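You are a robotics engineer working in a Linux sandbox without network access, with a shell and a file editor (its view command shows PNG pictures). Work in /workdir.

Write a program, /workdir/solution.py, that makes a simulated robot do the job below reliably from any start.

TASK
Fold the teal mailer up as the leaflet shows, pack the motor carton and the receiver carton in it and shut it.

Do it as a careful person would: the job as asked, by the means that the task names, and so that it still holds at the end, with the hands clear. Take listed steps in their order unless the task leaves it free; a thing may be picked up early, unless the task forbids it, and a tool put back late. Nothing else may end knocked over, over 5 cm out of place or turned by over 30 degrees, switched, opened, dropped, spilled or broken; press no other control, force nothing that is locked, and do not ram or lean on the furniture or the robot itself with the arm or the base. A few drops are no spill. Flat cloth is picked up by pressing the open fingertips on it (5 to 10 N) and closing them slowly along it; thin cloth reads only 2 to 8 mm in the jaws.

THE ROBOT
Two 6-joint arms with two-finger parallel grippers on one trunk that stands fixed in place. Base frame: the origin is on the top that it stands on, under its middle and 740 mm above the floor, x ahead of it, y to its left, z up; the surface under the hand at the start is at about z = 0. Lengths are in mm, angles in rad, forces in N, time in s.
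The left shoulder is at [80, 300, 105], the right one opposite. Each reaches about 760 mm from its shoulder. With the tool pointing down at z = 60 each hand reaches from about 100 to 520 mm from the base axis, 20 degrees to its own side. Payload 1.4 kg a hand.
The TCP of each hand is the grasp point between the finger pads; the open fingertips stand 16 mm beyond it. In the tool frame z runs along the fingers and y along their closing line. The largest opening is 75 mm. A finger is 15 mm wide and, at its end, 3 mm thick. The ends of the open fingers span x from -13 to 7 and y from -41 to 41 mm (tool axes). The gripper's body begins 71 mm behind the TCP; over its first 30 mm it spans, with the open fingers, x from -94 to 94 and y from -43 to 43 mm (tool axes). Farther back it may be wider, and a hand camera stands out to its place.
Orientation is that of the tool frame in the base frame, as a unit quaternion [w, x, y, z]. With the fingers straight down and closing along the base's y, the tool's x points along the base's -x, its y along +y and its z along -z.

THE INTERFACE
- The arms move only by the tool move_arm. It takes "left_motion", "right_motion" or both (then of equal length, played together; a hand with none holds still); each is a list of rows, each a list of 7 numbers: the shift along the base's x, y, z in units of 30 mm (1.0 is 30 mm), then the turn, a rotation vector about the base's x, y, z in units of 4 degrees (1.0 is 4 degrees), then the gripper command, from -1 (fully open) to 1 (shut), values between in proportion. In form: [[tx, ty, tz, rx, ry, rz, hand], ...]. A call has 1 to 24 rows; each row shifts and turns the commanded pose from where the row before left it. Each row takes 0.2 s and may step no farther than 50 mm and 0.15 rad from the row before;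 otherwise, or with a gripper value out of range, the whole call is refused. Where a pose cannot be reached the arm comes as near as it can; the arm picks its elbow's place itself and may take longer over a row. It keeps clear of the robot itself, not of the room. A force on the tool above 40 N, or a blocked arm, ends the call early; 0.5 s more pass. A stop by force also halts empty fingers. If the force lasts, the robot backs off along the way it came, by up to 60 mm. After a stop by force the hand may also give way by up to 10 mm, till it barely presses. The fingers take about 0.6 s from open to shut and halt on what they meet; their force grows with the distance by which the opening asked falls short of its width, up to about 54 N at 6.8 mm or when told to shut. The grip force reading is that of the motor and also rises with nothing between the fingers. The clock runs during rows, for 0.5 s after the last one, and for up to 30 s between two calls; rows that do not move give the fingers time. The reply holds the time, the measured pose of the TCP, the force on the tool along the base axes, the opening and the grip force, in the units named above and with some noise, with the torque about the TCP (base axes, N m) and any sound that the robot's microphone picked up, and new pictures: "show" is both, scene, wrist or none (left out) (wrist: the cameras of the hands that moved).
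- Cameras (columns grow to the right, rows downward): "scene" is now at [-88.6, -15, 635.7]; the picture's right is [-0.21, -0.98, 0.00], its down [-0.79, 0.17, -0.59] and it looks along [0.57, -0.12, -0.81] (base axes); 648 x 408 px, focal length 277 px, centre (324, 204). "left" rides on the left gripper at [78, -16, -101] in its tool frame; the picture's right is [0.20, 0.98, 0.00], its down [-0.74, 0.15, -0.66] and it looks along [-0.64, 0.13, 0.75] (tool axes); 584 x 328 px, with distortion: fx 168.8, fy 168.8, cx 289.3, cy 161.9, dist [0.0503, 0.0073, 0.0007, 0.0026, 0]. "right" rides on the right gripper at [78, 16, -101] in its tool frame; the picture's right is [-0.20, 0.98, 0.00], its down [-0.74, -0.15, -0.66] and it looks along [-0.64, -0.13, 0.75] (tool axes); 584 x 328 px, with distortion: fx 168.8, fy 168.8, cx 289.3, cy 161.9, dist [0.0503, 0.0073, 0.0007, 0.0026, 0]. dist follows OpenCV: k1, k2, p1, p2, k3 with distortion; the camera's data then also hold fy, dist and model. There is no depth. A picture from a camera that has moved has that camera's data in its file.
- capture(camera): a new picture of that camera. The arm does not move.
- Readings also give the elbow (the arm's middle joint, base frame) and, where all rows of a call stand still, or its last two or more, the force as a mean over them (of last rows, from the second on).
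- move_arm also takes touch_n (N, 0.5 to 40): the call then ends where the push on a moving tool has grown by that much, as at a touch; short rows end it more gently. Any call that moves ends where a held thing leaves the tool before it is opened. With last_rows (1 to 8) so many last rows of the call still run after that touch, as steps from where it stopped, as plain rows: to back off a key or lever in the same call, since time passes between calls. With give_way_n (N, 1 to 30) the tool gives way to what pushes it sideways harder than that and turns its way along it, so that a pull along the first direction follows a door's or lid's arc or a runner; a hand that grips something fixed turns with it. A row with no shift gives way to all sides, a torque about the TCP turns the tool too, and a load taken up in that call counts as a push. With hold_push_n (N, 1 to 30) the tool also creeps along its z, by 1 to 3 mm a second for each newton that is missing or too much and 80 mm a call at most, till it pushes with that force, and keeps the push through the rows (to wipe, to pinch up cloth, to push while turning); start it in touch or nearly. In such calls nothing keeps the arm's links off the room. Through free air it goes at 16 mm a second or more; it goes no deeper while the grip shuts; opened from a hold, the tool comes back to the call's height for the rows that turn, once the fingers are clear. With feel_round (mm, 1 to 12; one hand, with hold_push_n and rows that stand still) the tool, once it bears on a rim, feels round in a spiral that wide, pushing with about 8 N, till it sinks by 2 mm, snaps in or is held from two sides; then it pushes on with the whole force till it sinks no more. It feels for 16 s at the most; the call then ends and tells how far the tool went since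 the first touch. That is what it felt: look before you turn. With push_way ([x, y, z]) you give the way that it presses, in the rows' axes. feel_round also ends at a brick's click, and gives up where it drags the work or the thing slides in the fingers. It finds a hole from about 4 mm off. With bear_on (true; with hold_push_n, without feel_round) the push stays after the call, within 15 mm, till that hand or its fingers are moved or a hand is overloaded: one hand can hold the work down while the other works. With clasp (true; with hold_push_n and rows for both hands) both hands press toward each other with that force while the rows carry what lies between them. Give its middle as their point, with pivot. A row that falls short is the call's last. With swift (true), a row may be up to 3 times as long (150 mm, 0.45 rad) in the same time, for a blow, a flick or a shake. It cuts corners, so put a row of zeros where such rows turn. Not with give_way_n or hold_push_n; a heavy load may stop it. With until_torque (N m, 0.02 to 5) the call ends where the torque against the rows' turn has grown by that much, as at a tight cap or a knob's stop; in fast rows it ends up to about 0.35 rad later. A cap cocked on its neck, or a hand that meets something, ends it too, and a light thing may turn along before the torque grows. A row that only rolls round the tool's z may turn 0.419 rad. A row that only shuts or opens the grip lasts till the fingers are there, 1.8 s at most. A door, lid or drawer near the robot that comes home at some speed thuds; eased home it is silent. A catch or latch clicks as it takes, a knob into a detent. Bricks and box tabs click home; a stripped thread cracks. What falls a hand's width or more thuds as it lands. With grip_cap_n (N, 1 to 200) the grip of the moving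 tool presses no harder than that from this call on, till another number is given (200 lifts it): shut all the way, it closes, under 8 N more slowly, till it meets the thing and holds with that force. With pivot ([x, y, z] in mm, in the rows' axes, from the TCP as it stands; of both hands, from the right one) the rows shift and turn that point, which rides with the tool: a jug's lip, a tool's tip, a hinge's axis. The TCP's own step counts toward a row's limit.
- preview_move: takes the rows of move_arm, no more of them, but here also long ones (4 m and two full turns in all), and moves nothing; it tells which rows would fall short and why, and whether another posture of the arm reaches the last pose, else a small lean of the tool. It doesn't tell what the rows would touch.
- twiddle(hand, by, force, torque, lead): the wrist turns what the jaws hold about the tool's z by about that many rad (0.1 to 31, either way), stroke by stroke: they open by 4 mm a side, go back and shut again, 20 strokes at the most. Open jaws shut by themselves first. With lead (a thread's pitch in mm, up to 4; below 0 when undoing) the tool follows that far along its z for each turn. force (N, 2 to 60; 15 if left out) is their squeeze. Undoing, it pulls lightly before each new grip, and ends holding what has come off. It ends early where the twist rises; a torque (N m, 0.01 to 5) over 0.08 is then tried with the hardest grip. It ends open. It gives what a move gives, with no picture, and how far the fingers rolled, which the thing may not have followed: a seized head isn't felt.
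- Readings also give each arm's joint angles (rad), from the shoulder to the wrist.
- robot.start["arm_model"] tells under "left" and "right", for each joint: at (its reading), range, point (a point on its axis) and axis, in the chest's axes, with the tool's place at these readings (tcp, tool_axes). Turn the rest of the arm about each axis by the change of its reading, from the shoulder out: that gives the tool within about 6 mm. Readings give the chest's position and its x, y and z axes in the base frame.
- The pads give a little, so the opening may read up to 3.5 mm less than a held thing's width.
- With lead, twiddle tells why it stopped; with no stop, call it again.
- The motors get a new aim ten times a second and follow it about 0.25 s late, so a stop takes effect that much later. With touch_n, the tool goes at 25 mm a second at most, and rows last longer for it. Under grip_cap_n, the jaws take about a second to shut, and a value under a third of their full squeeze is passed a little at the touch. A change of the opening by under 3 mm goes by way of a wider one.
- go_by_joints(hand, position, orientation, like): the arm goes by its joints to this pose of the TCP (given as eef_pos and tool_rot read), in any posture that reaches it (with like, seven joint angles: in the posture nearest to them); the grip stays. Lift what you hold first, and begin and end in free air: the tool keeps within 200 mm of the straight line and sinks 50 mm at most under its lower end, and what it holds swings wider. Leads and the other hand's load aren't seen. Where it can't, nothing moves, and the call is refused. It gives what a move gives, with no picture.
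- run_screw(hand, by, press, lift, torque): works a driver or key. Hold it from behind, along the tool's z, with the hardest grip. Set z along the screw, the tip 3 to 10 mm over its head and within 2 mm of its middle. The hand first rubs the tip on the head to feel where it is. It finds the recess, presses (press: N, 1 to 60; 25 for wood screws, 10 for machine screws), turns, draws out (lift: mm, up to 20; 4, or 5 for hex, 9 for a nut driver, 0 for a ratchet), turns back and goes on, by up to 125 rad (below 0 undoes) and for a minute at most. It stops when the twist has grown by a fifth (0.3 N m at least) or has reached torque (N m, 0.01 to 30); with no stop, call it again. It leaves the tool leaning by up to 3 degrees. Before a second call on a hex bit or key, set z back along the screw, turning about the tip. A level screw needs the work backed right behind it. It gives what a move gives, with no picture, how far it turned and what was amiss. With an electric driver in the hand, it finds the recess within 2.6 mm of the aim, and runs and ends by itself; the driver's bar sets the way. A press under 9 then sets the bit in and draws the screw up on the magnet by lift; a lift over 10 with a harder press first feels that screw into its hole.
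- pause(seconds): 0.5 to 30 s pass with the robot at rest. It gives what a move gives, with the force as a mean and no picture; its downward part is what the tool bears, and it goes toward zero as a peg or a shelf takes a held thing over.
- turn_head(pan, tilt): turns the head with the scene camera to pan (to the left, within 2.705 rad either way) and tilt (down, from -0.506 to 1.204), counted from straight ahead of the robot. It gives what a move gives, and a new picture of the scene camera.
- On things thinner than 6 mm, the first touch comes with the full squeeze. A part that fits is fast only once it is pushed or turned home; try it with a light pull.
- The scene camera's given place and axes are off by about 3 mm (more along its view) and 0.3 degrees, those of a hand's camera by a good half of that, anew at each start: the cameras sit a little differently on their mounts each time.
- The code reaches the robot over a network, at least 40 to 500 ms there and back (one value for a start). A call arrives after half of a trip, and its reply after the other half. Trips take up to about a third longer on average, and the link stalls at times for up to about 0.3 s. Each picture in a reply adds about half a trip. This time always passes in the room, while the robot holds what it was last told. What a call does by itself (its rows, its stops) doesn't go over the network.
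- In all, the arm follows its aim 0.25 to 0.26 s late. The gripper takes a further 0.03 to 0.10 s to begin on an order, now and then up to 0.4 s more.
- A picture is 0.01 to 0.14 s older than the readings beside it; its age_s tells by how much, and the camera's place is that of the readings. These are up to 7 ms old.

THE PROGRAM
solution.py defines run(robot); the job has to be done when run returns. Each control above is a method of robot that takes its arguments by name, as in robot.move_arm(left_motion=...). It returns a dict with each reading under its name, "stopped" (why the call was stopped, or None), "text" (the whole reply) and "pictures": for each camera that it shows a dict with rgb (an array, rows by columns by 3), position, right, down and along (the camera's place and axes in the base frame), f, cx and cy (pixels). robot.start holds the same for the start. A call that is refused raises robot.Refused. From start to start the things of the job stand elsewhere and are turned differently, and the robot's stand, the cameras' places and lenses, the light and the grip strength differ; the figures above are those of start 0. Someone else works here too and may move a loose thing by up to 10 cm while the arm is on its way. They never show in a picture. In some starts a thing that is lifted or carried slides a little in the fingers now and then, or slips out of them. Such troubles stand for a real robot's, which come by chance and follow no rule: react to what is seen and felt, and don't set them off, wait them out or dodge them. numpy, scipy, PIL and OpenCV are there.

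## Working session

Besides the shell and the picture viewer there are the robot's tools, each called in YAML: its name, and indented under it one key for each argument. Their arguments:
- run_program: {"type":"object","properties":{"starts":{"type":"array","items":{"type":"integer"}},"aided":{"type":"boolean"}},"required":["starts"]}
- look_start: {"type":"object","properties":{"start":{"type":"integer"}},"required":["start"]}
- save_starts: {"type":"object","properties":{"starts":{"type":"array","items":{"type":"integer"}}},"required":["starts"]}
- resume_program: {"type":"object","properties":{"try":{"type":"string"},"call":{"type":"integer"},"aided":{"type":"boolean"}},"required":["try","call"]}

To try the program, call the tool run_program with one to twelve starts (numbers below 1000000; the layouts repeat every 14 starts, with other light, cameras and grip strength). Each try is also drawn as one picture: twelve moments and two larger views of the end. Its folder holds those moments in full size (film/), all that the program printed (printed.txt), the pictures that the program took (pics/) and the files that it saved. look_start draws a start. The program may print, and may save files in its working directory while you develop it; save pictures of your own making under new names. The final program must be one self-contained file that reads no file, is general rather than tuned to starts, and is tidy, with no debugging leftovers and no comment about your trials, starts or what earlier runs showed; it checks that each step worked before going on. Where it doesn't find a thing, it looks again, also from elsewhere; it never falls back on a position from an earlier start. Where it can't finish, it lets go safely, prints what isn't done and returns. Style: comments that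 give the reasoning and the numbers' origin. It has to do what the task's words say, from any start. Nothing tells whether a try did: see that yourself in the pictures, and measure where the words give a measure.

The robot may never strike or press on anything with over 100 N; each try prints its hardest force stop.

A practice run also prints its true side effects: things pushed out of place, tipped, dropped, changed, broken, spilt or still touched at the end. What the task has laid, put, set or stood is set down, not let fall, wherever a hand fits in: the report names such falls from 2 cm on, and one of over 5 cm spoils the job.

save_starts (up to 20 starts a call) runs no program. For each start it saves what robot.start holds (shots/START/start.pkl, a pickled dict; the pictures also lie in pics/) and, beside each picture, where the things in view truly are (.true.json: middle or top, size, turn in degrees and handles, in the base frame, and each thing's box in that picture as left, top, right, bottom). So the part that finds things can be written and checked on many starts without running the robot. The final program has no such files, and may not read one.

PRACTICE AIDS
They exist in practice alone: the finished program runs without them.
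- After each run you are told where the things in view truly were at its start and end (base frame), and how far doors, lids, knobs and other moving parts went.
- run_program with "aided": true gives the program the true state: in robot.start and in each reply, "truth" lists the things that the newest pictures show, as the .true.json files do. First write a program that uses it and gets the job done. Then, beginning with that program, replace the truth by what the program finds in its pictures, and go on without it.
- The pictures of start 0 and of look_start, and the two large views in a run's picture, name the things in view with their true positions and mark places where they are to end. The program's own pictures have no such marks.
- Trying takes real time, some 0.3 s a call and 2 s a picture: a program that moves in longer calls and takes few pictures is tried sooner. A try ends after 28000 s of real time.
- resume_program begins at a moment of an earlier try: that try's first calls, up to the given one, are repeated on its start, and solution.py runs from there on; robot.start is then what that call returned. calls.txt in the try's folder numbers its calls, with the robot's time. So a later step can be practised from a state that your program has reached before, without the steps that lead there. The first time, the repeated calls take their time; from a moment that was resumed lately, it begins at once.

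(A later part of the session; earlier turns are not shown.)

```bash
cd /workdir; ls; cat src/a_core.py
```

```text
__pycache__
dev
pics
runs
shots
solution.py
src
start0
tmp
import re

import cv2
import numpy as np
from scipy.ndimage import map_coordinates
from scipy.optimize import least_squares
from scipy.spatial.transform import Rotation

HANDS = ("left", "right")
OTHER = {"left": "right", "right": "left"}
SIGN = {"left": 1, "right": -1}
UP = np.array([0.0, 0.0, 1.0])


class GiveUp(Exception):
    """A step could not be completed."""


class Setback(GiveUp):
    """One attempt at a step went wrong."""


# --------------------------------------------------------------------------- geometry

def unit(v):
    v = np.asarray(v, float)
    return v / np.linalg.norm(v)


def turn(v):
    """Rotation matrix of a rotation vector (rad)."""
    x, y, z = v
    a = np.sqrt(x * x + y * y + z * z)
    K = np.array([[0, -z, y], [z, 0, -x], [-y, x, 0]], float)
    if a < 1e-9:
        return np.eye(3) + K
    return np.eye(3) + np.sin(a) / a * K + (1 - np.cos(a)) / a ** 2 * K @ K


def turn_deg(axis, angle):
    return turn(np.asarray(axis, float) * np.radians(angle))


def turn_between(A, B):
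    """Rotation vector that takes the axes A to the axes B."""
    return Rotation.from_matrix(B @ A.T).as_rotvec()


def shift_between(a, b):
    """Shift and turn from one pose (place, axes) to another."""
    return np.r_[b[0] - a[0], turn_between(a[1], b[1])]


def orthonormal(M):
    U, _, V = np.linalg.svd(M)
    return U @ V


def sind(a):
    return np.sin(np.radians(a))


def cosd(a):
    return np.cos(np.radians(a))


def wrap(a):
    return (a + 180) % 360 - 180


def attitude(cam, roll=0, pitch=0):
    """Tool axes for a hand that points down.

    cam is the bearing of the hand's camera side (the tool's x, the straight side of the fingers).
    pitch leans the hand's top toward that side; roll then leans it toward the bearing cam - 90.
    The closing line stays in the upright plane square to cam.
    """
    down = np.diag([1.0, -1.0, -1.0])
    return turn_deg(UP, cam) @ turn_deg([1, 0, 0], roll) @ turn_deg([0, 1, 0], pitch) @ down


class Way:
    """A way point: the place midway between the fingertips, the tool's axes, the opening, and the
    force that the tips are to press with. What is None stays as it was."""

    def __init__(self, tip=None, R=None, width=None, force=None):
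        self.tip = None if tip is None else np.asarray(tip, float)
        self.R = R
        self.width = width
        self.force = None if force is None else np.asarray(force, float)

    def after(self, last):
        pick = lambda a, b: b if a is None else a
        return Way(pick(self.tip, last.tip), pick(self.R, last.R),
                   pick(self.width, last.width), pick(self.force, last.force))


# --------------------------------------------------------------------------- arms

TIP = 16.0                      # fingertips beyond the TCP
OPEN = 75.0
JOINTS = [0, 1, 3, 4, 5, 6]     # the third of the seven readings is a dummy
# Joint stiffness (N m/rad) and the lag that friction causes (rad), both from the difference
# between commanded and measured joint angles under known loads and in free motion.
STIFFNESS = np.array([80.0, 80.0, 80.0, 10.0, 10.0, 10.0])
FRICTION_LAG = np.radians([0.25, 0.6, 0.65, 0.65, 0.5, 0.3])


class Arm:
    """One arm's kinematics. The true joint angles are the readings plus `offset`."""

    def __init__(self, model, chest):
        self.at = np.array(model["at"])[JOINTS]
        self.limits = np.array(model["range"])[JOINTS]
        self.points = np.array(model["point"])[JOINTS] + chest
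        self.axes = np.array([unit(a) for a in np.array(model["axis"])[JOINTS]])
        self.tcp = np.array(model["tcp"]) + chest
        self.R = orthonormal(np.array(model["tool_axes"]).T)
        self.offset = np.zeros(6)

    def chain(self, q):
        """TCP, tool axes, and each joint's point and axis at the joint angles q."""
        R, t = np.eye(3), np.zeros(3)
        points, axes = np.empty((6, 3)), np.empty((6, 3))
        for i in range(6):
            points[i], axes[i] = R @ self.points[i] + t, R @ self.axes[i]
            R = R @ turn(self.axes[i] * (q[i] - self.at[i]))
            t = points[i] - R @ self.points[i]
        return R @ self.tcp + t, R @ self.R, points, axes

    def pose(self, q):
        return self.chain(q)[:2]

    def solve(self, p, R, q, margin=None):
        """Joint angles for a TCP pose, starting from q, and the error left (mm; 150 mm a rad).
        With a margin the readings stay that far within their limits; where a limit is in the way,
        the fingertips keep their place and the tool leans instead."""
        q = np.array(q, float)
        low, high = (-np.inf, np.inf) if margin is None else self.limits.T + self.offset + [[margin], [-margin]]
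        for _ in range(50):
            now, R_now, points, axes = self.chain(q)
            tip = now + TIP * R_now[:, 2]
            error = np.r_[p + TIP * R[:, 2] - tip, 150 * turn_between(R_now, R)]
            J = np.vstack([np.cross(axes, tip - points).T, 150 * axes.T])
            step = np.linalg.solve(J.T @ J + 25 * np.eye(6), J.T @ error)
            blocked = ((q <= low) & (step < 0)) | ((q >= high) & (step > 0))
            if blocked.any():
                weight = np.array([1, 1, 1, 0.15, 0.15, 0.15])
                J = J * weight[:, None] * ~blocked
                step = np.linalg.solve(J.T @ J + 25 * np.eye(6), J.T @ (error * weight))
            if np.abs(step).max() < 5e-5:
                break
            q = np.clip(q + step * min(1, 0.4 / np.abs(step).max()), low, high)
        return q, np.linalg.norm(error)

    def levers(self, q):
        """Joint torque (N m) for each newton at the fingertips: 6 x 3."""
        p, R, points, axes = self.chain(q)
        return np.cross(axes, p + TIP * R[:, 2] - points) / 1000


class Hands:
    """Moves the fingertips along way points in true coordinates.

    The joints are soft, so each row's command is the wanted posture plus what friction and the
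    wanted contact force will take away from it.
    """

    def __init__(self, robot):
        self.robot = robot
        self.reading = dict(robot.start)
        chest = np.array(self.reading["chest position"])
        self.arm = {h: Arm(robot.start["arm_model"][h], chest) for h in HANDS}
        self.command = {h: self.read_pose(h) for h in HANDS}
        self.heading = {h: np.zeros(6) for h in HANDS}      # each joint's last direction, -1 to 1
        self.goal = {h: Way(self.tip(h), self.pose(h)[1], OPEN, np.zeros(3)) for h in HANDS}

    def joints(self, h):
        return np.array(self.reading[h + "_joint angles"])[JOINTS]

    def read_pose(self, h):
        w, x, y, z = self.reading[h + "_tool_rot"]
        return np.array(self.reading[h + "_eef_pos"]), Rotation.from_quat([x, y, z, w]).as_matrix()

    def fine_joints(self, h):
        """The pose reading has more digits than the joint readings."""
        return self.arm[h].solve(*self.read_pose(h), self.joints(h))[0]

    def pose(self, h):
        return self.arm[h].pose(self.fine_joints(h) + self.arm[h].offset)

    def tip(self, h):
        p, R = self.pose(h)
        return p + TIP * R[:, 2]

    def width(self, h):
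        return self.reading[h + "_width"]

    def force(self, h):
        """The force that the fingertips exert, from how far the joints lag behind their command."""
        arm, q = self.arm[h], self.fine_joints(h)
        lag = arm.solve(*self.command[h], q)[0] - q - self.heading[h] * FRICTION_LAG
        doubt = STIFFNESS * FRICTION_LAG
        return np.linalg.lstsq(arm.levers(q) / doubt[:, None], STIFFNESS * lag / doubt, rcond=None)[0]

    def take(self, reply):
        self.reading.update(reply)
        return reply

    def plan(self, h, ways, step):
        """Cuts the way into rows. Each is (commanded pose, goal, joint headings)."""
        arm, last, heading = self.arm[h], self.goal[h], self.heading[h]
        q = arm.solve(last.tip - TIP * last.R[:, 2], last.R, self.joints(h) + arm.offset, 0.02)[0]
        rows = []
        for way in ways:
            way = way.after(last)
            spin = turn_between(last.R, way.R)
            count = int(np.ceil(max(1e-6, np.linalg.norm(way.tip - last.tip) / step,
                                    np.linalg.norm(spin) / min(0.115, 0.012 * step),
                                    np.linalg.norm(way.force - last.force) / 4)))
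            for k in np.arange(1, count + 1) / count:
                goal = Way(last.tip + k * (way.tip - last.tip), turn(k * spin) @ last.R, way.width,
                           last.force + k * (way.force - last.force))
                before = q
                q, miss = arm.solve(goal.tip - TIP * goal.R[:, 2], goal.R, q, 0.02)
                if miss > 1:
                    self.out_of_reach(h, goal, miss, q)
                heading = np.clip(heading + (q - before) / np.radians(0.05), -1, 1)
                aim = q - arm.offset + heading * FRICTION_LAG + arm.levers(q) @ goal.force / STIFFNESS
                aim = np.clip(aim, arm.limits[:, 0] + 0.003, arm.limits[:, 1] - 0.003)
                rows.append((arm.pose(aim), goal, heading))
            last = way
        return rows

    def out_of_reach(self, h, goal, miss, q):
        pass

    def go(self, moves, step=35, rest=0, **options):
        """moves maps each hand to a way point or a list of them; step is mm a row (0.2 s)."""
        plans = {h: self.plan(h, w if isinstance(w, list) else [w], step) for h, w in moves.items()}
        rows = [{h: plan[min(i, len(plan) - 1)] for h, plan in plans.items()}
                for i in range(max(map(len, plans.values())) + rest)]
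        idle = {h: (self.command[h], self.goal[h], self.heading[h]) for h in HANDS if h not in moves}
        while rows:
            # A stop takes the pressure off a hand that only holds; it is put back with the next rows.
            restored = {h: row for h, row in idle.items() if self.command[h] is not row[0]}
            rows = self.split([{**restored, **row} for row in rows])
            rows = rows[self.send(rows[:24], options):]

    def split(self, rows):
        """The interface allows 50 mm and 0.15 rad a row; longer ones are cut up."""
        short, last = [], dict(self.command)
        for row in rows:
            steps = {h: shift_between(last[h], row[h][0]) for h in row}
            parts = int(np.ceil(max(max(np.linalg.norm(s[:3]) / 49, np.linalg.norm(s[3:]) / 0.147, 1e-6)
                                    for s in steps.values())))
            for k in np.arange(1, parts + 1) / parts:
                short.append({h: ((last[h][0] + k * s[:3], turn(k * s[3:]) @ last[h][1]), *row[h][1:])
                              for h, s in steps.items()})
            last.update({h: row[h][0] for h in row})
        return short

    def send(self, rows, options):
        """Plays the rows in one call and tells how many of them ran."""
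        motion = {}
        for h in rows[0]:
            poses = [self.command[h]] + [row[h][0] for row in rows]
            steps = [shift_between(a, b) for a, b in zip(poses, poses[1:])]
            motion[h + "_motion"] = [[*map(float, s[:3] / 30), *map(float, np.degrees(s[3:]) / 4),
                                      float(1 - 2 * row[h][1].width / OPEN)] for s, row in zip(steps, rows)]
        reply = self.take(self.robot.move_arm(**motion, **options))
        stopped = re.search(r"stopped in row (\d+)", reply["text"])
        done = int(stopped.group(1)) if stopped else len(rows)
        for h in rows[0]:
            self.command[h], self.goal[h], self.heading[h] = rows[done - 1][h]
        if stopped or any("out of reach" in key for key in reply):
            # A stop sets the commanded poses of both hands to the measured ones.
            self.command = {h: self.read_pose(h) for h in HANDS}
            # Card between open fingers counts as held, and losing touch with it as a slip.
            if "left the tool" in reply["text"]:
                return done - 1
            for h in HANDS:
                self.heading[h] = np.zeros(6)
                self.goal[h] = Way(self.tip(h), self.pose(h)[1], self.goal[h].width, np.zeros(3))
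            raise Setback(reply["stopped"] or "a pose was out of reach")
        return done


class Frame:
    """The mailer's frame as one hand sees it: origin under the middle of the base, u toward the
    lid, v toward that hand's own side, z up. Both hands can so share one description of a move."""

    def __init__(self, place, hand):
        self.origin = np.array([place[0], place[1], 0.0])
        self.yaw, self.sign = place[2], SIGN[hand]
        self.axes = turn_deg(UP, self.yaw) @ np.diag([1.0, self.sign, 1.0])

    def point(self, p):
        return self.origin + self.axes @ np.asarray(p, float)

    def local(self, p):
        return self.axes.T @ (p - self.origin)

    def way(self, p, pose, width, force=(0, 0, 0), finger=None):
        """pose is (cam, roll, pitch) or the tool's axes. With finger, p is the tip of the finger
        that lies toward that direction."""
        R = attitude(*pose) if len(np.shape(pose)) == 1 else pose
        R = self.axes @ R @ np.diag([1.0, self.sign, 1.0])
        tip = self.point(p)
        if finger is not None:
            tip = tip - np.sign(R[:, 1] @ self.axes @ finger) * width / 2 * R[:, 1]
        return Way(tip, R, width, self.axes @ np.asarray(force, float))
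```

```bash
cd /workdir/dev; cat ops.py; cat m1.py; cat m2.py; cat devkit.py
```

```text
def arc(hinge,r,a,off=0):
    """point at distance r along a panel that has turned by a from the direction +1, off toward its outside"""
    return np.array([hinge+r*cosd(a)+off*sind(a),1.5+r*sind(a)-off*cosd(a)])
def ramp(a,xs,ys): return np.array([np.interp(a,xs,y) for y in np.array(ys,float).T]) if np.ndim(ys)>1 else np.interp(a,xs,ys)
HOME=(235,-20,0); QUARTER=(245,-40,90)
STATION=dict(left=(256,-70,-13),right=(254,-8,8))
class Job:
    def __init__(s,H): s.H=H; s.held=False; s.lean=(48,17)
    def f(s,h,spin=0): return Frame(s.H.place+[0,0,spin],h)
    def park(s,hands=HANDS,width=0):
        s.H.go({h:Frame(HOME,h).way((-20,235,110),(150,20,10),width) for h in hands})
    def press(s,f,h,p,pose,N,high=70):
        H=s.H
        H.go({h:[f.way((p[0],p[1],high),pose,0),f.way((p[0],p[1],14),pose,0)]},step=25)
        H.go({h:[f.way((p[0],p[1],4),pose,0),f.way((p[0],p[1],4),pose,0,(0,0,-N))]},step=6,rest=1)
    def release(s,h,high=70):
        g=s.H.goal[h]; s.H.go({h:[Way(force=(0,0,0)),Way(g.tip*[1,1,0]+[0,0,high])]},step=20)
    def stroke(s,spin,shift,r=92,u=10,N=7,step=6,mu=0.5):
        H=s.H; c0=s.f('left').point([u,0,0])
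        def pos(h,k):
            a=90*SIGN[h]+spin*(k-.5); return c0+k*np.r_[shift,0]+r*np.array([cosd(a),sind(a),0])
        def at(h,k,z,F=0,drag=0):
            p=pos(h,k); w=Frame((p[0],p[1],0),h).way((0,0,z),(180,16,0),0,(0,0,-F))
            w.force=w.force+drag*F*unit(pos(h,k+.01)-p); return w
        H.go({h:at(h,0,30) for h in HANDS})
        H.go({h:[at(h,0,8),at(h,0,4,N)] for h in HANDS},step=12,rest=1)
        H.go({h:[at(h,k,4,N,mu) for k in np.linspace(0,1,7)[1:]] for h in HANDS},step=step,rest=1)
        H.go({h:[at(h,1,4),at(h,1,30)] for h in HANDS},step=15)
    def drag(s,goal):
        H=s.H
        for _ in range(8):
            left=wrap(goal[2]-H.place[2]); d=np.array(goal[:2])-H.place[:2]; H.report()
            if abs(left)<8 and np.linalg.norm(d)<15: return
            n=max(1,abs(left)/45)
            s.stroke(np.clip(left/0.8,-70,70),d/n)
    def flick(s,h,f,hinge,length,u,top,crease=0.19,push=14):
        """f: a frame whose +v points from the hinge to the free edge"""
        H=s.H; edge=hinge+length; lift=crease/length*1000
        W=lambda v,z,F=(0,0,0):f.way((u,v+1,z),(180,0,0),0,F)
        H.go({h:[W(edge+14,60),W(edge+12,8)]},step=25)
        H.go({h:[W(edge+10,0,(0,0,-4)),W(edge,0,(0,-2,-4)),W(edge,0,(0,-push,-4))]},step=4,rest=1)
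        def A(a): T=lift*min(1,a/18); return W(*arc(hinge,length,a,1.5),(0,-push*cosd(a)-T*sind(a),-push*sind(a)+T*cosd(a)))
        H.go({h:[A(a) for a in np.linspace(0,top,7)]},step=3)
        H.go({h:[A(top*.6),W(*arc(hinge,length,top*.5,1.5),(0,-3,0)),W(edge+15,25)]},step=10)
    def front_wall(s,h='right',peak=160):
        H=s.H; o=OTHER[h]; f=s.f(h,-90); g=s.f(o,-90)
        if not s.held: s.press(g,o,(0,20),(180,25,0),14)
        H.go({o:Way(force=(0,0,-27))}); s.flick(h,f,49,60.5,-20,34)
        f=s.f(h,-90); a0=H.angles()['front']
        if a0<6: raise GiveUp('flick')
        R=lambda a:(180,ramp(a,[30,100,160],[55,45,25]),0)
        def W(a,off=3,F=0):
            v,z=arc(49,48,a,off)
            return f.way((-22,v,max(z,3.5)),R(a),0,np.array([0,-sind(a),cosd(a)])*F)
        H.go({h:[f.way((-22,125,25),R(0),0),f.way((-22,120,3.5),R(0),0,(0,0,-1))]},step=12,rest=1)
        H.go({h:f.way((-22,97,3.5),R(0),0,(0,-3,-1))},step=5,rest=1)
        for b0,b1 in ((10,60),(60,90),(90,120),(120,135),(135,150),(150,165)):
            H.go({h:[W(a,F=3) for a in np.linspace(b0,b1,int((b1-b0)/7)+1)]},step=12,rest=1)
        H.look()
        H.go({h:[W(a) for a in np.linspace(165,60,8)]+[Way(W(60,20).tip+[0,0,50])]},step=20)
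        s.release(o); s.park(); H.report()
    def swing(s,h,goal):
        H=s.H; a=H.angles()['front']; f=s.f(h); p0=H.place.copy()
        u,z=arc(49,35,a); R=attitude(90 if h=='left' else 90)
        W=lambda f,dz,w:f.way((-u if w else -49,25,z+dz),attitude(90,0,10),w)
        H.go({h:[W(f,60,40),W(f,0,40)]},step=20)
        H.go({h:W(f,0,0)},step=3,rest=3)
        d=np.array(goal)-p0; d[2]=wrap(d[2])
        H.go({h:[W(Frame(p0+k*d,h),0,0) for k in np.linspace(0,1,8)]},step=15,rest=1)
        H.go({h:Way(width=40)},rest=3); H.go({h:W(Frame(goal,h),60,40)}); H.report()
    def back_wall(s,h,peak=162):
        H=s.H; f=s.f(h); o=OTHER[h]; g=s.f(o)
        s.press(g,o,(-8,55),(90,0,33),18,90)
        H.go({h:[f.way((222,130,60),(180,64,5),0),f.way((222,105,-25),(180,64,0),0),f.way((222,35,-38),(180,64,0),0)]},step=25)
        def W(a):
            u,z=arc(49,173,a,ramp(a,[0,60,90,130],[30,20,8,3]))
            return f.way((u,ramp(a,[60,90],[35,42]),z),(180,ramp(a,[0,20,90,150],[64,68,55,30]),ramp(a,[80,120],[0,-10])),0)
        def P(a,F=0,off=3):
            u,z=arc(49,46,a,off); return f.way((u,35,z),(180,35,-5),0,(-F*sind(a),0,F*cosd(a)))
        H.go({h:[W(a) for a in np.linspace(0,76,10)]},step=25,rest=1); H.look()
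        H.go({h:[W(a) for a in np.linspace(76,32,6)]},step=25)
        s.release(o,40); H.go({o:g.way((0,137,50),(180,28,0),0)}); s.press(g,o,(0,137),(180,28,0),20,40)
        H.go({h:[W(a) for a in np.linspace(32,130,13)]},step=25,rest=1); H.look()
        H.go({h:[P(130,2,6),P(140,4)]},step=15,rest=1)
        H.go({h:[P(150,6),P(peak,12)]},step=6,rest=1); H.look()
        H.go({h:[P(a) for a in np.linspace(150,85,6)]+[P(85,0,15),Way(P(85,0,15).tip+f.axes@[20,130,20])]},step=20)
        s.release(o); s.park()
    def grip_way(s,f,a,w,dz=0,N=0):
        return f.way(fold((-84,s.lean[0],1.5),front=a)+[-0.2*dz,0,dz],(90,a-90,s.lean[1]),w,(0,0,-N))
    def hold_front(s,h,N=10,goal=None,upright=90):
        H=s.H; f=s.f(h); a=s.angle('front'); goal=goal or STATION[OTHER[h]]
        H.go({h:[s.grip_way(f,min(a,upright),36,60),s.grip_way(f,min(a,upright),36)]},step=25)
        H.go({h:s.grip_way(f,a,0)},rest=2); f=Frame(goal,h); a=upright or a; s.grip=(f,a)
        H.go({h:[s.grip_way(f,a,0),s.grip_way(f,a,0,0,N)]},step=15,rest=1); H.look()
    def let_go(s,h):
        H=s.H; f,a=s.grip; H.go({h:[Way(force=(0,0,0)),Way(width=36),Way(width=36),s.grip_way(f,a,36,60)]},step=25)
    def angle(s,n):
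        return s.H.angles()[n] if s.H.sim else {short(k):t['now'] for k,t in s.H.truth.items() if 'now' in t and k.startswith('teal')}[n]
    def back_ear(s,h,peak=172):
        H=s.H; f=s.f(h); a=s.angle('back')
        def W(e,R,F=0):
            A=dict(ear=e,back=min(a,83)+F*ramp(e,[0,90,150],[3,0,-8]))
            return f.way(fold((49+22,79.7+34,-4),**A),R,0,spin(**A)@[0,0,F])
        out=lambda w,d:Way(w.tip+f.axes@d,w.R,0,(0,0,0))
        R=leaning(195,104,56)
        H.go({h:[out(W(-35,R),[0,50,40]),W(-35,R)]},step=25)
        H.go({h:[W(e,R,1.7*(e>0)) for e in np.linspace(-20,112,9)]+[W(50,R),out(W(40,R),[0,60,30])]},step=14)
        R=leaning(80,116,48)
        H.go({h:[out(W(28,R),[-20,75,35]),out(W(28,R),[-12,28,8])]},step=25)
        H.go({h:[W(e,R,1.7*(e>45)) for e in np.linspace(28,peak,13)]},step=12,rest=1); H.look()
        H.go({h:[W(e,R) for e in np.linspace(peak-15,80,5)]+[out(W(80,R),[-10,45,15])]},step=20)
    def front_ear(s,h,peak=158):
        H=s.H; f=s.f(h); a=s.angle('front')
        def W(e,r=33,F=0):
            A=dict(ear=e,front=a)
            return f.way(fold((-82,79.7+r,-4),**A),leaning(92,84,46),0,spin(**A)@[0,0,F])
        H.go({h:[Way(W(0).tip+f.axes@[0,45,10],W(0).R,0),Way(W(-50).tip+f.axes@[-5,30,10]),W(-50)]},step=25)
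        H.go({h:[W(e,F=1.7*(e>0)) for e in np.linspace(-35,peak,15)]},step=12,rest=1); H.look()
        H.go({h:[W(e) for e in np.linspace(peak-15,70,6)]+[Way(W(70).tip+f.axes@[0,60,30])]},step=20)
    def right_back(s,h,peak=98):
        H=s.H; f=s.f(h); a0=s.angle('back')
        def W(a,out=0):
            u,z=arc(49,112,a,5)
            return f.way((u,84+out,z),(180,62,6),0)
        H.go({h:[W(a0,90),W(a0-18,80),W(a0-18)]},step=25)
        H.go({h:[W(a) for a in np.linspace(a0-18,peak,5)]},step=12,rest=1); H.look()
        H.go({h:[W(72),W(70,80),W(90,100)]},step=20); H.look()
    def side(s,h,u=-10,pitch=26):
        H=s.H; o=OTHER[h]; f=s.f(h); g,a=s.grip
        up=s.grip_way(g,a,0); T=turn_deg(g.axes[:,0],8*SIGN[h]); c=g.point((0,83,0)); up=Way(c+T@(up.tip-c)+[0,0,2],T@up.R,0,(0,0,0))
        H.go({o:up,h:f.way((u,232,40),(180,48,0),0)},step=25)
        H.go({h:[f.way((u,228,7),(180,48,0),0),f.way((u,194,6),(180,48,0),0)]},step=14); H.look()
        def A(b,F=0): return f.way(fold((u,194,-4-17*sind(max(42-b,0))),outer=b),(180,ramp(b,[15,90],[48,60]),ramp(b,[10,60],[0,pitch])),0,spin(outer=b)@[0,0,F])
        H.go({o:[s.grip_way(g,a,0),s.grip_way(g,a,0,0,12)],h:A(14)},step=12,rest=1)
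        H.go({h:[A(b,1) for b in np.linspace(14,94,9)]},step=18,rest=1); H.look(); f=s.f(h)
        def N(t,w=None,F=0):
            p=fold((u,198,-.5),inner=max(t-90,min(t/2,7)),top=t-max(t-90,min(t/2,7)),outer=90)
            roll=ramp(t,[30,45,70,90,120,150,170],[60,56,42,33,20,6,0])
            if w is None: w=min(OPEN,(85.5-p[1])/cosd(roll)) if t>45 else OPEN
            return f.way(p,(180,roll,pitch),w,(0,0,-F),finger=(0,-1,1))
        H.go({h:[N(5,w) for w in np.linspace(0,75,11)]},step=12)
        H.go({h:[N(t,F=2.2*sind(t)) for t in (15,30,45,60,72,84,96,108,120)]},step=8,rest=1); H.look()
        s.let_go(o); s.park([o])
        H.go({h:[N(t,F=F) for t,F in ((130,3),(140,4),(150,5),(155,5))]},step=5,rest=2); H.look()
        s.seat(h,s.f(h),u,pitch)
    def seat(s,h,f,u,pitch):
        H=s.H; P=(180,0,pitch)
        for w in(9.1,8.7,9.5):
            H.go({h:f.way((u,80,17),P,w,(0,0,0))},step=3,rest=2); t=H.reading.get('text',''); log('grip',H.reading.get(h+'_grip_force'))
            H.go({h:[f.way((u,80,15),P,w,(0,0,-6)),f.way((u,80,7),P,w,(0,0,-8))]},step=2.5,rest=1); t+=H.reading.get('text',''); log('grip',H.reading.get(h+'_grip_force'))
            H.go({h:Way(force=(0,0,0))},rest=1); v=f.local(H.tip(h))[1]
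            if 'click' in t or H.sim: break
            H.go({h:[Way(width=15),f.way((u,80,24),P,15)]},step=8)
        else: raise GiveUp('no click')
        H.go({h:[Way(width=30),Way(width=30),f.way((u-10,v,80),P,30)]},step=20)
        s.park([h]); H.look()
CREASE=dict(front=((-49,0),(0,1,0)),back=((49,0),(0,-1,0)),lid=((110,0),(0,-1,0)),tuck=((203.5,0),(0,-1,0)),ear=((0,79.7),(1,0,0)),outer=((0,83.3),(1,0,0)),top=((0,144.3),(1,0,0)),inner=((0,151),(1,0,0)),wing=((0,71.4),(1,0,0)))
def fold(p,**angles):
    for n,a in angles.items():
        c=np.array([*CREASE[n][0],1.5]); p=c+turn_deg(CREASE[n][1],a)@(p-c)
    return p
def leaning(cam,toward,angle): return turn_deg([-sind(toward),cosd(toward),0],angle)@attitude(cam)
def axes(z,x):
    z=unit(z); x=unit(np.array(x,float)-z*(z@x)); return np.array([x,np.cross(z,x),z]).T
def spin(**angles):
    R=np.eye(3)
    for n,a in angles.items(): R=turn_deg(CREASE[n][1],a)@R
    return R
def reseat(s,h,w=9.1,u=-15):
    H=s.H; f=s.f(h)
    H.go({h:[f.way((u-10,78,85),(180,0,15),36),f.way((u,78,28),(180,0,15),36)]},step=20)
    H.go({h:f.way((u,80,28),(180,0,15),w)},step=5,rest=3)
    H.go({h:[f.way((u,80,26),(180,0,15),w,(0,0,-6)),f.way((u,80,12),(180,0,15),w,(0,0,-8))]},step=2.5,rest=1); log('grip',H.reading.get(h+'_grip_force'))
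    H.go({h:Way(force=(0,0,0))},rest=1); t=f.local(H.tip(h))
    H.go({h:[Way(width=30),Way(width=30),f.way((u-10,t[1],80),(180,0,15),30)]},step=20); s.park([h])
def side_on(tilt): return axes((-sind(tilt),-cosd(tilt),0),(-1,0,0))
def tuck(s,h,twist=92,tilt=50,v=42):
    H=s.H; f=s.f(h); A=dict(lid=0,back=83)
    def T(a,w,out=0,F=0):
        B=dict(tuck=a,**A)
        return f.way(fold((203.5+32+out*sind(tilt),v+out*cosd(tilt),1.5),**B),spin(**B)@side_on(tilt),w,(F,0,0))
    aside=lambda w,d:Way(w.tip+f.axes@d,w.R,w.width)
    H.go({h:[aside(T(0,55),[0,120,-50]),aside(T(0,55),[0,60,-10]),T(0,55)]},step=25)
    H.go({h:T(0,0)},rest=2)
    H.go({h:[T(a,0,F=1.2) for a in np.linspace(0,twist,10)[1:]]},step=20,rest=1)
    H.go({h:[T(a,0) for a in np.linspace(twist,48,5)[1:]]+[T(48,36),T(48,36),T(48,36,40),aside(T(48,36,40),[30,60,-30])]},step=20)
def wing(s,h,peak=165,b=90,tilt=24):
    H=s.H; f=s.f(h); r=40; b0=s.angle('back')
    def W(a,b=b,out=0,w=None):
        off=1.5+3*max(cosd(a),0); n=r*sind(a)-off*cosd(a)
        F=0
        if w is None: w=60 if a<100 else min(60,n+ramp(a,[100,130],[12,1.5])); F=2.4*(b>80)
        return f.way(fold((154,71.4+r*cosd(a)+off*sind(a)+out,1.5+n+ramp(a,[0,30,90,130],[0,8,5,0])),back=b),spin(back=90)@side_on(tilt),w,(-F*max(cosd(a),0),-F*sind(a),0),finger=(-1,0,0))
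    H.go({h:[W(0,b0-12,60),W(0,b0-12)]},step=25)
    H.go({h:[W(0,x) for x in np.linspace(b0-12,b,4)]+[W(a) for a in np.linspace(0,100,9)]},step=12,rest=1)
    H.go({h:[W(a) for a in np.linspace(100,peak,8)]},step=8,rest=2); H.look()
    H.go({h:[W(a,w=72) for a in np.linspace(peak-20,85,4)]+[W(85,out=70,w=72)]},step=15)
Job.reseat=reseat; Job.tuck=tuck; Job.wing=wing
TRAY=dict(lid=0,front=82,back=64,**{s+n:90 for s in 'LR' for n in('fe','be','out','top','in')})
TRAY=dict(lid=0,front=86,back=83,**{s+n:90 for s in 'LR' for n in('fe','be','out','top','in')})
def shut(s,h,v=6,tilt=60,t=113,r=36,b=91):
    H=s.H; f=s.f(h); a0=s.angle('tuck')
    def P(a,l=0,F=(0,0,0),behind=0,up=0,pull=0):
        A=dict(lid=l,back=b); q=fold((203.5+r,v,-2*max(cosd(a),0)),tuck=a)
        return f.way(fold(q,**A)+[pull,0,up],spin(**A)@side_on(tilt),q[2]+behind,F,finger=spin(**A)[:,2])
    start=P(a0,behind=30,up=20)
    H.go({h:[Way(start.tip+f.axes@[0,130,-20],start.R,start.width),start]},step=25)
    H.go({h:[P(a,0,(0,0,-3.5*ramp(a,[a0,93],[0,1])),25,pull=r*(sind(a)-sind(a0))*.7) for a in np.linspace(a0,100,7)]},step=8,rest=1)
    H.go({h:[P(106,1,(0,0,-3.5),12,pull=3),P(t,3,(0,0,-3.5))]},step=4,rest=1)
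    push=lambda l:ramp(l,[0,15,35,60],[(0,0,-3.5),(-.5,0,-3.5),(0,0,-3),(.5,0,-2.5)])
    H.go({h:[P(t,l,push(l)) for l in np.linspace(8,35,5)]},step=10,rest=1)
    H.go({h:[P(t,l,push(l)) for l in np.linspace(40,52,3)]},step=8,rest=1)
    H.go({h:[P(t,l,push(l)) for l in np.linspace(57,63,2)]},step=8,rest=1); H.look()
    def L(l,lean=0,w=48,F=3,up=0): return f.way(fold((203.5+r*cosd(t),v,0),lid=l,back=b)+[0,0,up],spin(back=90+lean)@side_on(tilt),w,(0,0,-F),finger=(1,0,1))
    H.go({h:[L(66,50,36),L(69,35,40),L(73,18,44),L(77)]},step=10,rest=1)
    H.go({h:[L(82),L(90),L(90,F=14)]},step=5,rest=2); H.look()
    H.go({h:[L(90,F=0),L(90,F=0,up=30)]},step=6); H.look(); H.go({h:L(90,F=0,up=100)}); H.look()
Job.shut=shut
def flaps(J):
    J.lean=(42,35); J.hold_front('right',10,(248,-35,8),82); J.t0=J.H.reading['t']; J.tuck('left'); J.wing('left'); J.park(['left']); J.let_go('right'); J.park()
    J.lean=(48,17); J.hold_front('left',10,(245,-15,-10),82); J.wing('right'); J.park(['right']); J.let_go('left'); J.park(); J.t2=J.H.reading['t']; J.H.look()
    J.shut('right')
def run(robot):
    H=DevHands(robot,DQ6,('054_start6',166)); J=Job(H)
    try:
        H.look(); flaps(J)
    except GiveUp as e: log('GIVEUP',e)
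def test():
    S=Sim(place=(243,-10,0),edge=400,angles=TRAY); H=DevHands(S); J=Job(H)
    try:
        J.park(); flaps(J)
    except GiveUp as e: log('GIVEUP',e)
    S.film(np.r_[np.linspace(J.t0+3,J.t0+11,4),np.linspace(J.t2+4,J.t2+19,8)],[(100,10)],c=(230,-40,130),sc=1.0)
def walls(J):
    J.back_wall('right'); J.t0=J.H.reading['t']
    J.hold_front('left'); J.back_ear('right'); J.front_ear('right'); J.park(['right']); J.let_go('left'); J.park()
    J.hold_front('right'); J.back_ear('left'); J.front_ear('left'); J.right_back('left'); J.side('left')
    J.hold_front('left'); J.right_back('right'); J.side('right')
def run(robot):
    H=DevHands(robot,DQ6,('050_start6',131)); J=Job(H)
    try:
        J.grip=(Frame(STATION['right'],'left'),90); H.look(); J.side('right')
    except GiveUp as e: log('GIVEUP',e)
def test():
    S=Sim(place=HOME,edge=400,angles=dict(front=84)); H=DevHands(S); J=Job(H)
    try:
        J.park(); walls(J)
    except GiveUp as e: log('GIVEUP',e)
    S.film(np.linspace(J.t0+2,J.t0+54,12),[(150,30)],c=(280,-40,110),sc=0.8)
import pickle, time, os
np.set_printoptions(precision=1,suppress=True,linewidth=200)
DQ6={'left':[0.9,-0.3,0.6,-1.9,1.2,4.2],'right':[0.1,-0.1,0.1,0,0.1,-0.55]}
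LOG=[None]; VERB=[2]
def log(*a):
    if LOG[0] is None: LOG[0]=open('log.txt','w')
    print(*a,file=LOG[0],flush=True)
def short(n):
    n=n[12:]
    for a,b in(('left ','L'),('right ','R'),('inner wall','in'),('outer wall','out'),('wall top','top'),('front ear','fe'),('back ear','be'),('lid wing','wing'),('tuck flap','tuck'),(' wall',''),(' ','')): n=n.replace(a,b)
    return n
class DevHands(Hands):
    def __init__(s,robot,dq=None,resume=None):
        s.sim=type(robot).__name__=='Sim'; s.n=0; s.truth={}; s.hist=[]; s.place=np.zeros(3); s.extra={}
        if resume:
            am,hist=pickle.load(open(f'/workdir/runs/{resume[0]}/hist.pkl','rb')); robot.start['arm_model']=am
            s.hist=[e for e in hist if e['n']<=resume[1]]; e=s.hist[-1]
            for k,v in e['r'].items(): robot.start.setdefault(k,v)
        Hands.__init__(s,robot); s.am=robot.start['arm_model']
        if dq:
            for h in HANDS: s.arm[h].offset=np.radians(dq[h]); s.goal[h]=Way(s.tip(h),s.pose(h)[1],OPEN,np.zeros(3))
        if resume:
            s.n=e['n']; s.command=dict(e['command']); s.heading=dict(e['heading']); s.goal={h:Way(*g) for h,g in e['goal'].items()}; s.truth=dict(e['truth']); s.extra=e.get('extra',{})
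            for h in HANDS: s.arm[h].offset=e['offset'][h]
        s.note(robot.start)
    def note(s,r):
        for t in r.get('truth',[]): s.truth[t['name']]=dict(t,n=s.n)
        if s.sim: s.place=s.robot.place()[0]
        elif 'teal mailer' in s.truth: m=s.truth['teal mailer']; s.place=np.array([*m['centre'][:2],wrap(m['yaw']+90)])
    def take(s,r):
        s.n+=1; s.note(r); Hands.take(s,r); s.last=r
        if r.get('pictures'): pickle.dump(dict(r=r,truth=s.truth,n=s.n),open(f'look{s.n:03d}.pkl','wb'))
        if not s.sim:
            ex=[l for l in r['text'].split('\n') if l and not any(k in l.split(':')[0] for k in('left_','right_','chest','head pan','allow a turn','pictures','taken','truth','so far')) and not l.startswith('t:')]
            if ex: log('  TEXT',ex)
        return r
    def keep(s):
        if s.sim: return
        if s.hist and s.hist[-1]['n']==s.n: s.hist.pop()
        s.hist.append(dict(n=s.n,command=dict(s.command),heading=dict(s.heading),goal={h:(g.tip,g.R,g.width,g.force) for h,g in s.goal.items()},truth=dict(s.truth),offset={h:s.arm[h].offset.copy() for h in HANDS},extra=pickle.loads(pickle.dumps(s.extra)),r={k:v for k,v in s.reading.items() if k not in('pictures','arm_model')}))
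        pickle.dump((s.am,s.hist),open('hist.pkl','wb'))
    def out_of_reach(s,h,goal,miss,q):
        if getattr(s,'un',None)!=(s.n,h): log('  UNREACH',h,goal.tip,round(miss,1),np.round(q,2).tolist())
        s.un=(s.n,h)
        if miss>45: raise GiveUp('unreachable')
    def send(s,rows,options):
        for h in rows[0]:
            a=s.arm[h]; q=s.joints(h); ey=0; j3=0
            for r in rows:
                g=r[h][1]; q=a.solve(g.tip-TIP*g.R[:,2],g.R,q)[0]; ey=max(ey,a.chain(q)[2][2][1]); j3=max(j3,q[2])
            if ey>345 or j3>2.88: log('  ELBOW',h,round(ey),round(j3,2))
            if ey>358 and not s.sim: raise GiveUp('elbow')
        try: return Hands.send(s,rows,options)
        finally: s.keep()
    def go(s,moves,step=35,rest=0,**o):
        ok=Hands.go(s,moves,step,rest,**o)
        if VERB[0]>1:
          for h in moves:
            f=Frame(s.place,h); t=s.tip(h)
            log(f"#{s.n} t{s.reading['t']:.1f}",h[0],f.local(t),'err',f.axes.T@(t-s.goal[h].tip),'F',f.axes.T@s.force(h),'w',s.width(h))
        if VERB[0]>1: s.report()
        return ok
    def angles(s):
        if s.sim: return s.robot.angles()
        return {short(n):t['now'] for n,t in sorted(s.truth.items()) if 'now' in t and n.startswith('teal') and t['n']==s.n}
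    def report(s):
        tilt=s.robot.place()[1] if s.sim else s.truth['teal mailer']['tilt']
        x=''
        if s.sim: x='| '+' '.join(f'{k}:{v:.0f}' for k,v in s.robot.touch.items()); s.robot.touch={}
        A=s.angles(); old=s.__dict__.setdefault('old',{}); A={n:a for n,a in A.items() if abs(a-old.get(n,0))>1.5}; old.update(A); t=f"{s.place} tilt {tilt:.0f} "+' '.join(f'{n}={a:.0f}' for n,a in A.items())
        if t!=getattr(s,'said',0) or len(x)>2: log('    ',t,x)
        s.said=t
    def look(s,c='scene'):
        if not s.sim: s.take(s.robot.capture(camera=c)); s.keep(); s.report()
    def head(s,pan,tilt): s.take(s.robot.turn_head(pan=pan,tilt=tilt)); s.keep()
```

```bash
cd /workdir/runs; ls; ls 054_start6 056_start6; cat /workdir/dev/mk.sh /workdir/dev/l.sh /workdir/dev/rs.py
```

```text
002_start1
003_start4
004_start4
005_start4
006_start6
007_start6
008_start6
009_start6
010_start6
011_start6
012_start6
013_start6
014_start6
015_start6
016_start6
017_start6
018_start6
019_start6
020_start6
021_start6
022_start6
023_start6
024_start6
025_start6
026_start6
027_start6
028_start6
029_start6
030_start6
031_start6
032_start6
033_start6
034_start6
035_start6
036_start6
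037_start6
038_start6
039_start6
040_start6
041_start6
042_start6
043_start6
044_start6
045_start6
046_start6
047_start6
048_start6
049_start6
050_start6
051_start6
052_start6
053_start6
054_start6
055_start6
056_start6
054_start6:
calls.txt
film
film.png
hist.pkl
log.txt
look160.pkl
look164.pkl
look177.pkl
look181.pkl
look185.pkl
look190.pkl
look198.pkl
pics
printed.txt
solution.py

056_start6:
calls.txt
film
film.png
hist.pkl
log.txt
look210.pkl
look214.pkl
look216.pkl
look218.pkl
look220.pkl
look222.pkl
look224.pkl
pics
printed.txt
solution.py
#!/bin/bash
cd /workdir/dev; cat "$@" > /workdir/solution.py; python3 -m py_compile /workdir/solution.py
#!/bin/bash
# latest run: log and montage.  l.sh [pattern] [cols] [scale] [tail]
R=$(ls -d /workdir/runs/* | tail -1); echo $R; cat $R/log.txt
if [ -n "$1" ]; then python3 /workdir/dev/mont.py /workdir/tmp/m.png ${2:-3} ${3:-0.8} $(ls $R/pics/*.png | grep -E "$1" | tail -${4:-9}); fi
# run a built program on the replica: python3 rs.py files...  (the last defines test(Sim))
import sys
src=''.join(open(f).read() for f in sys.argv[1:] if f.endswith('.py')); ARGS=[a for a in sys.argv[1:] if not a.endswith('.py')]
open('/workdir/tmp/built.py','w').write(src)
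from sim import Sim
exec(compile(src,'/workdir/tmp/built.py','exec')); LOG[0]=sys.stdout; test()
```

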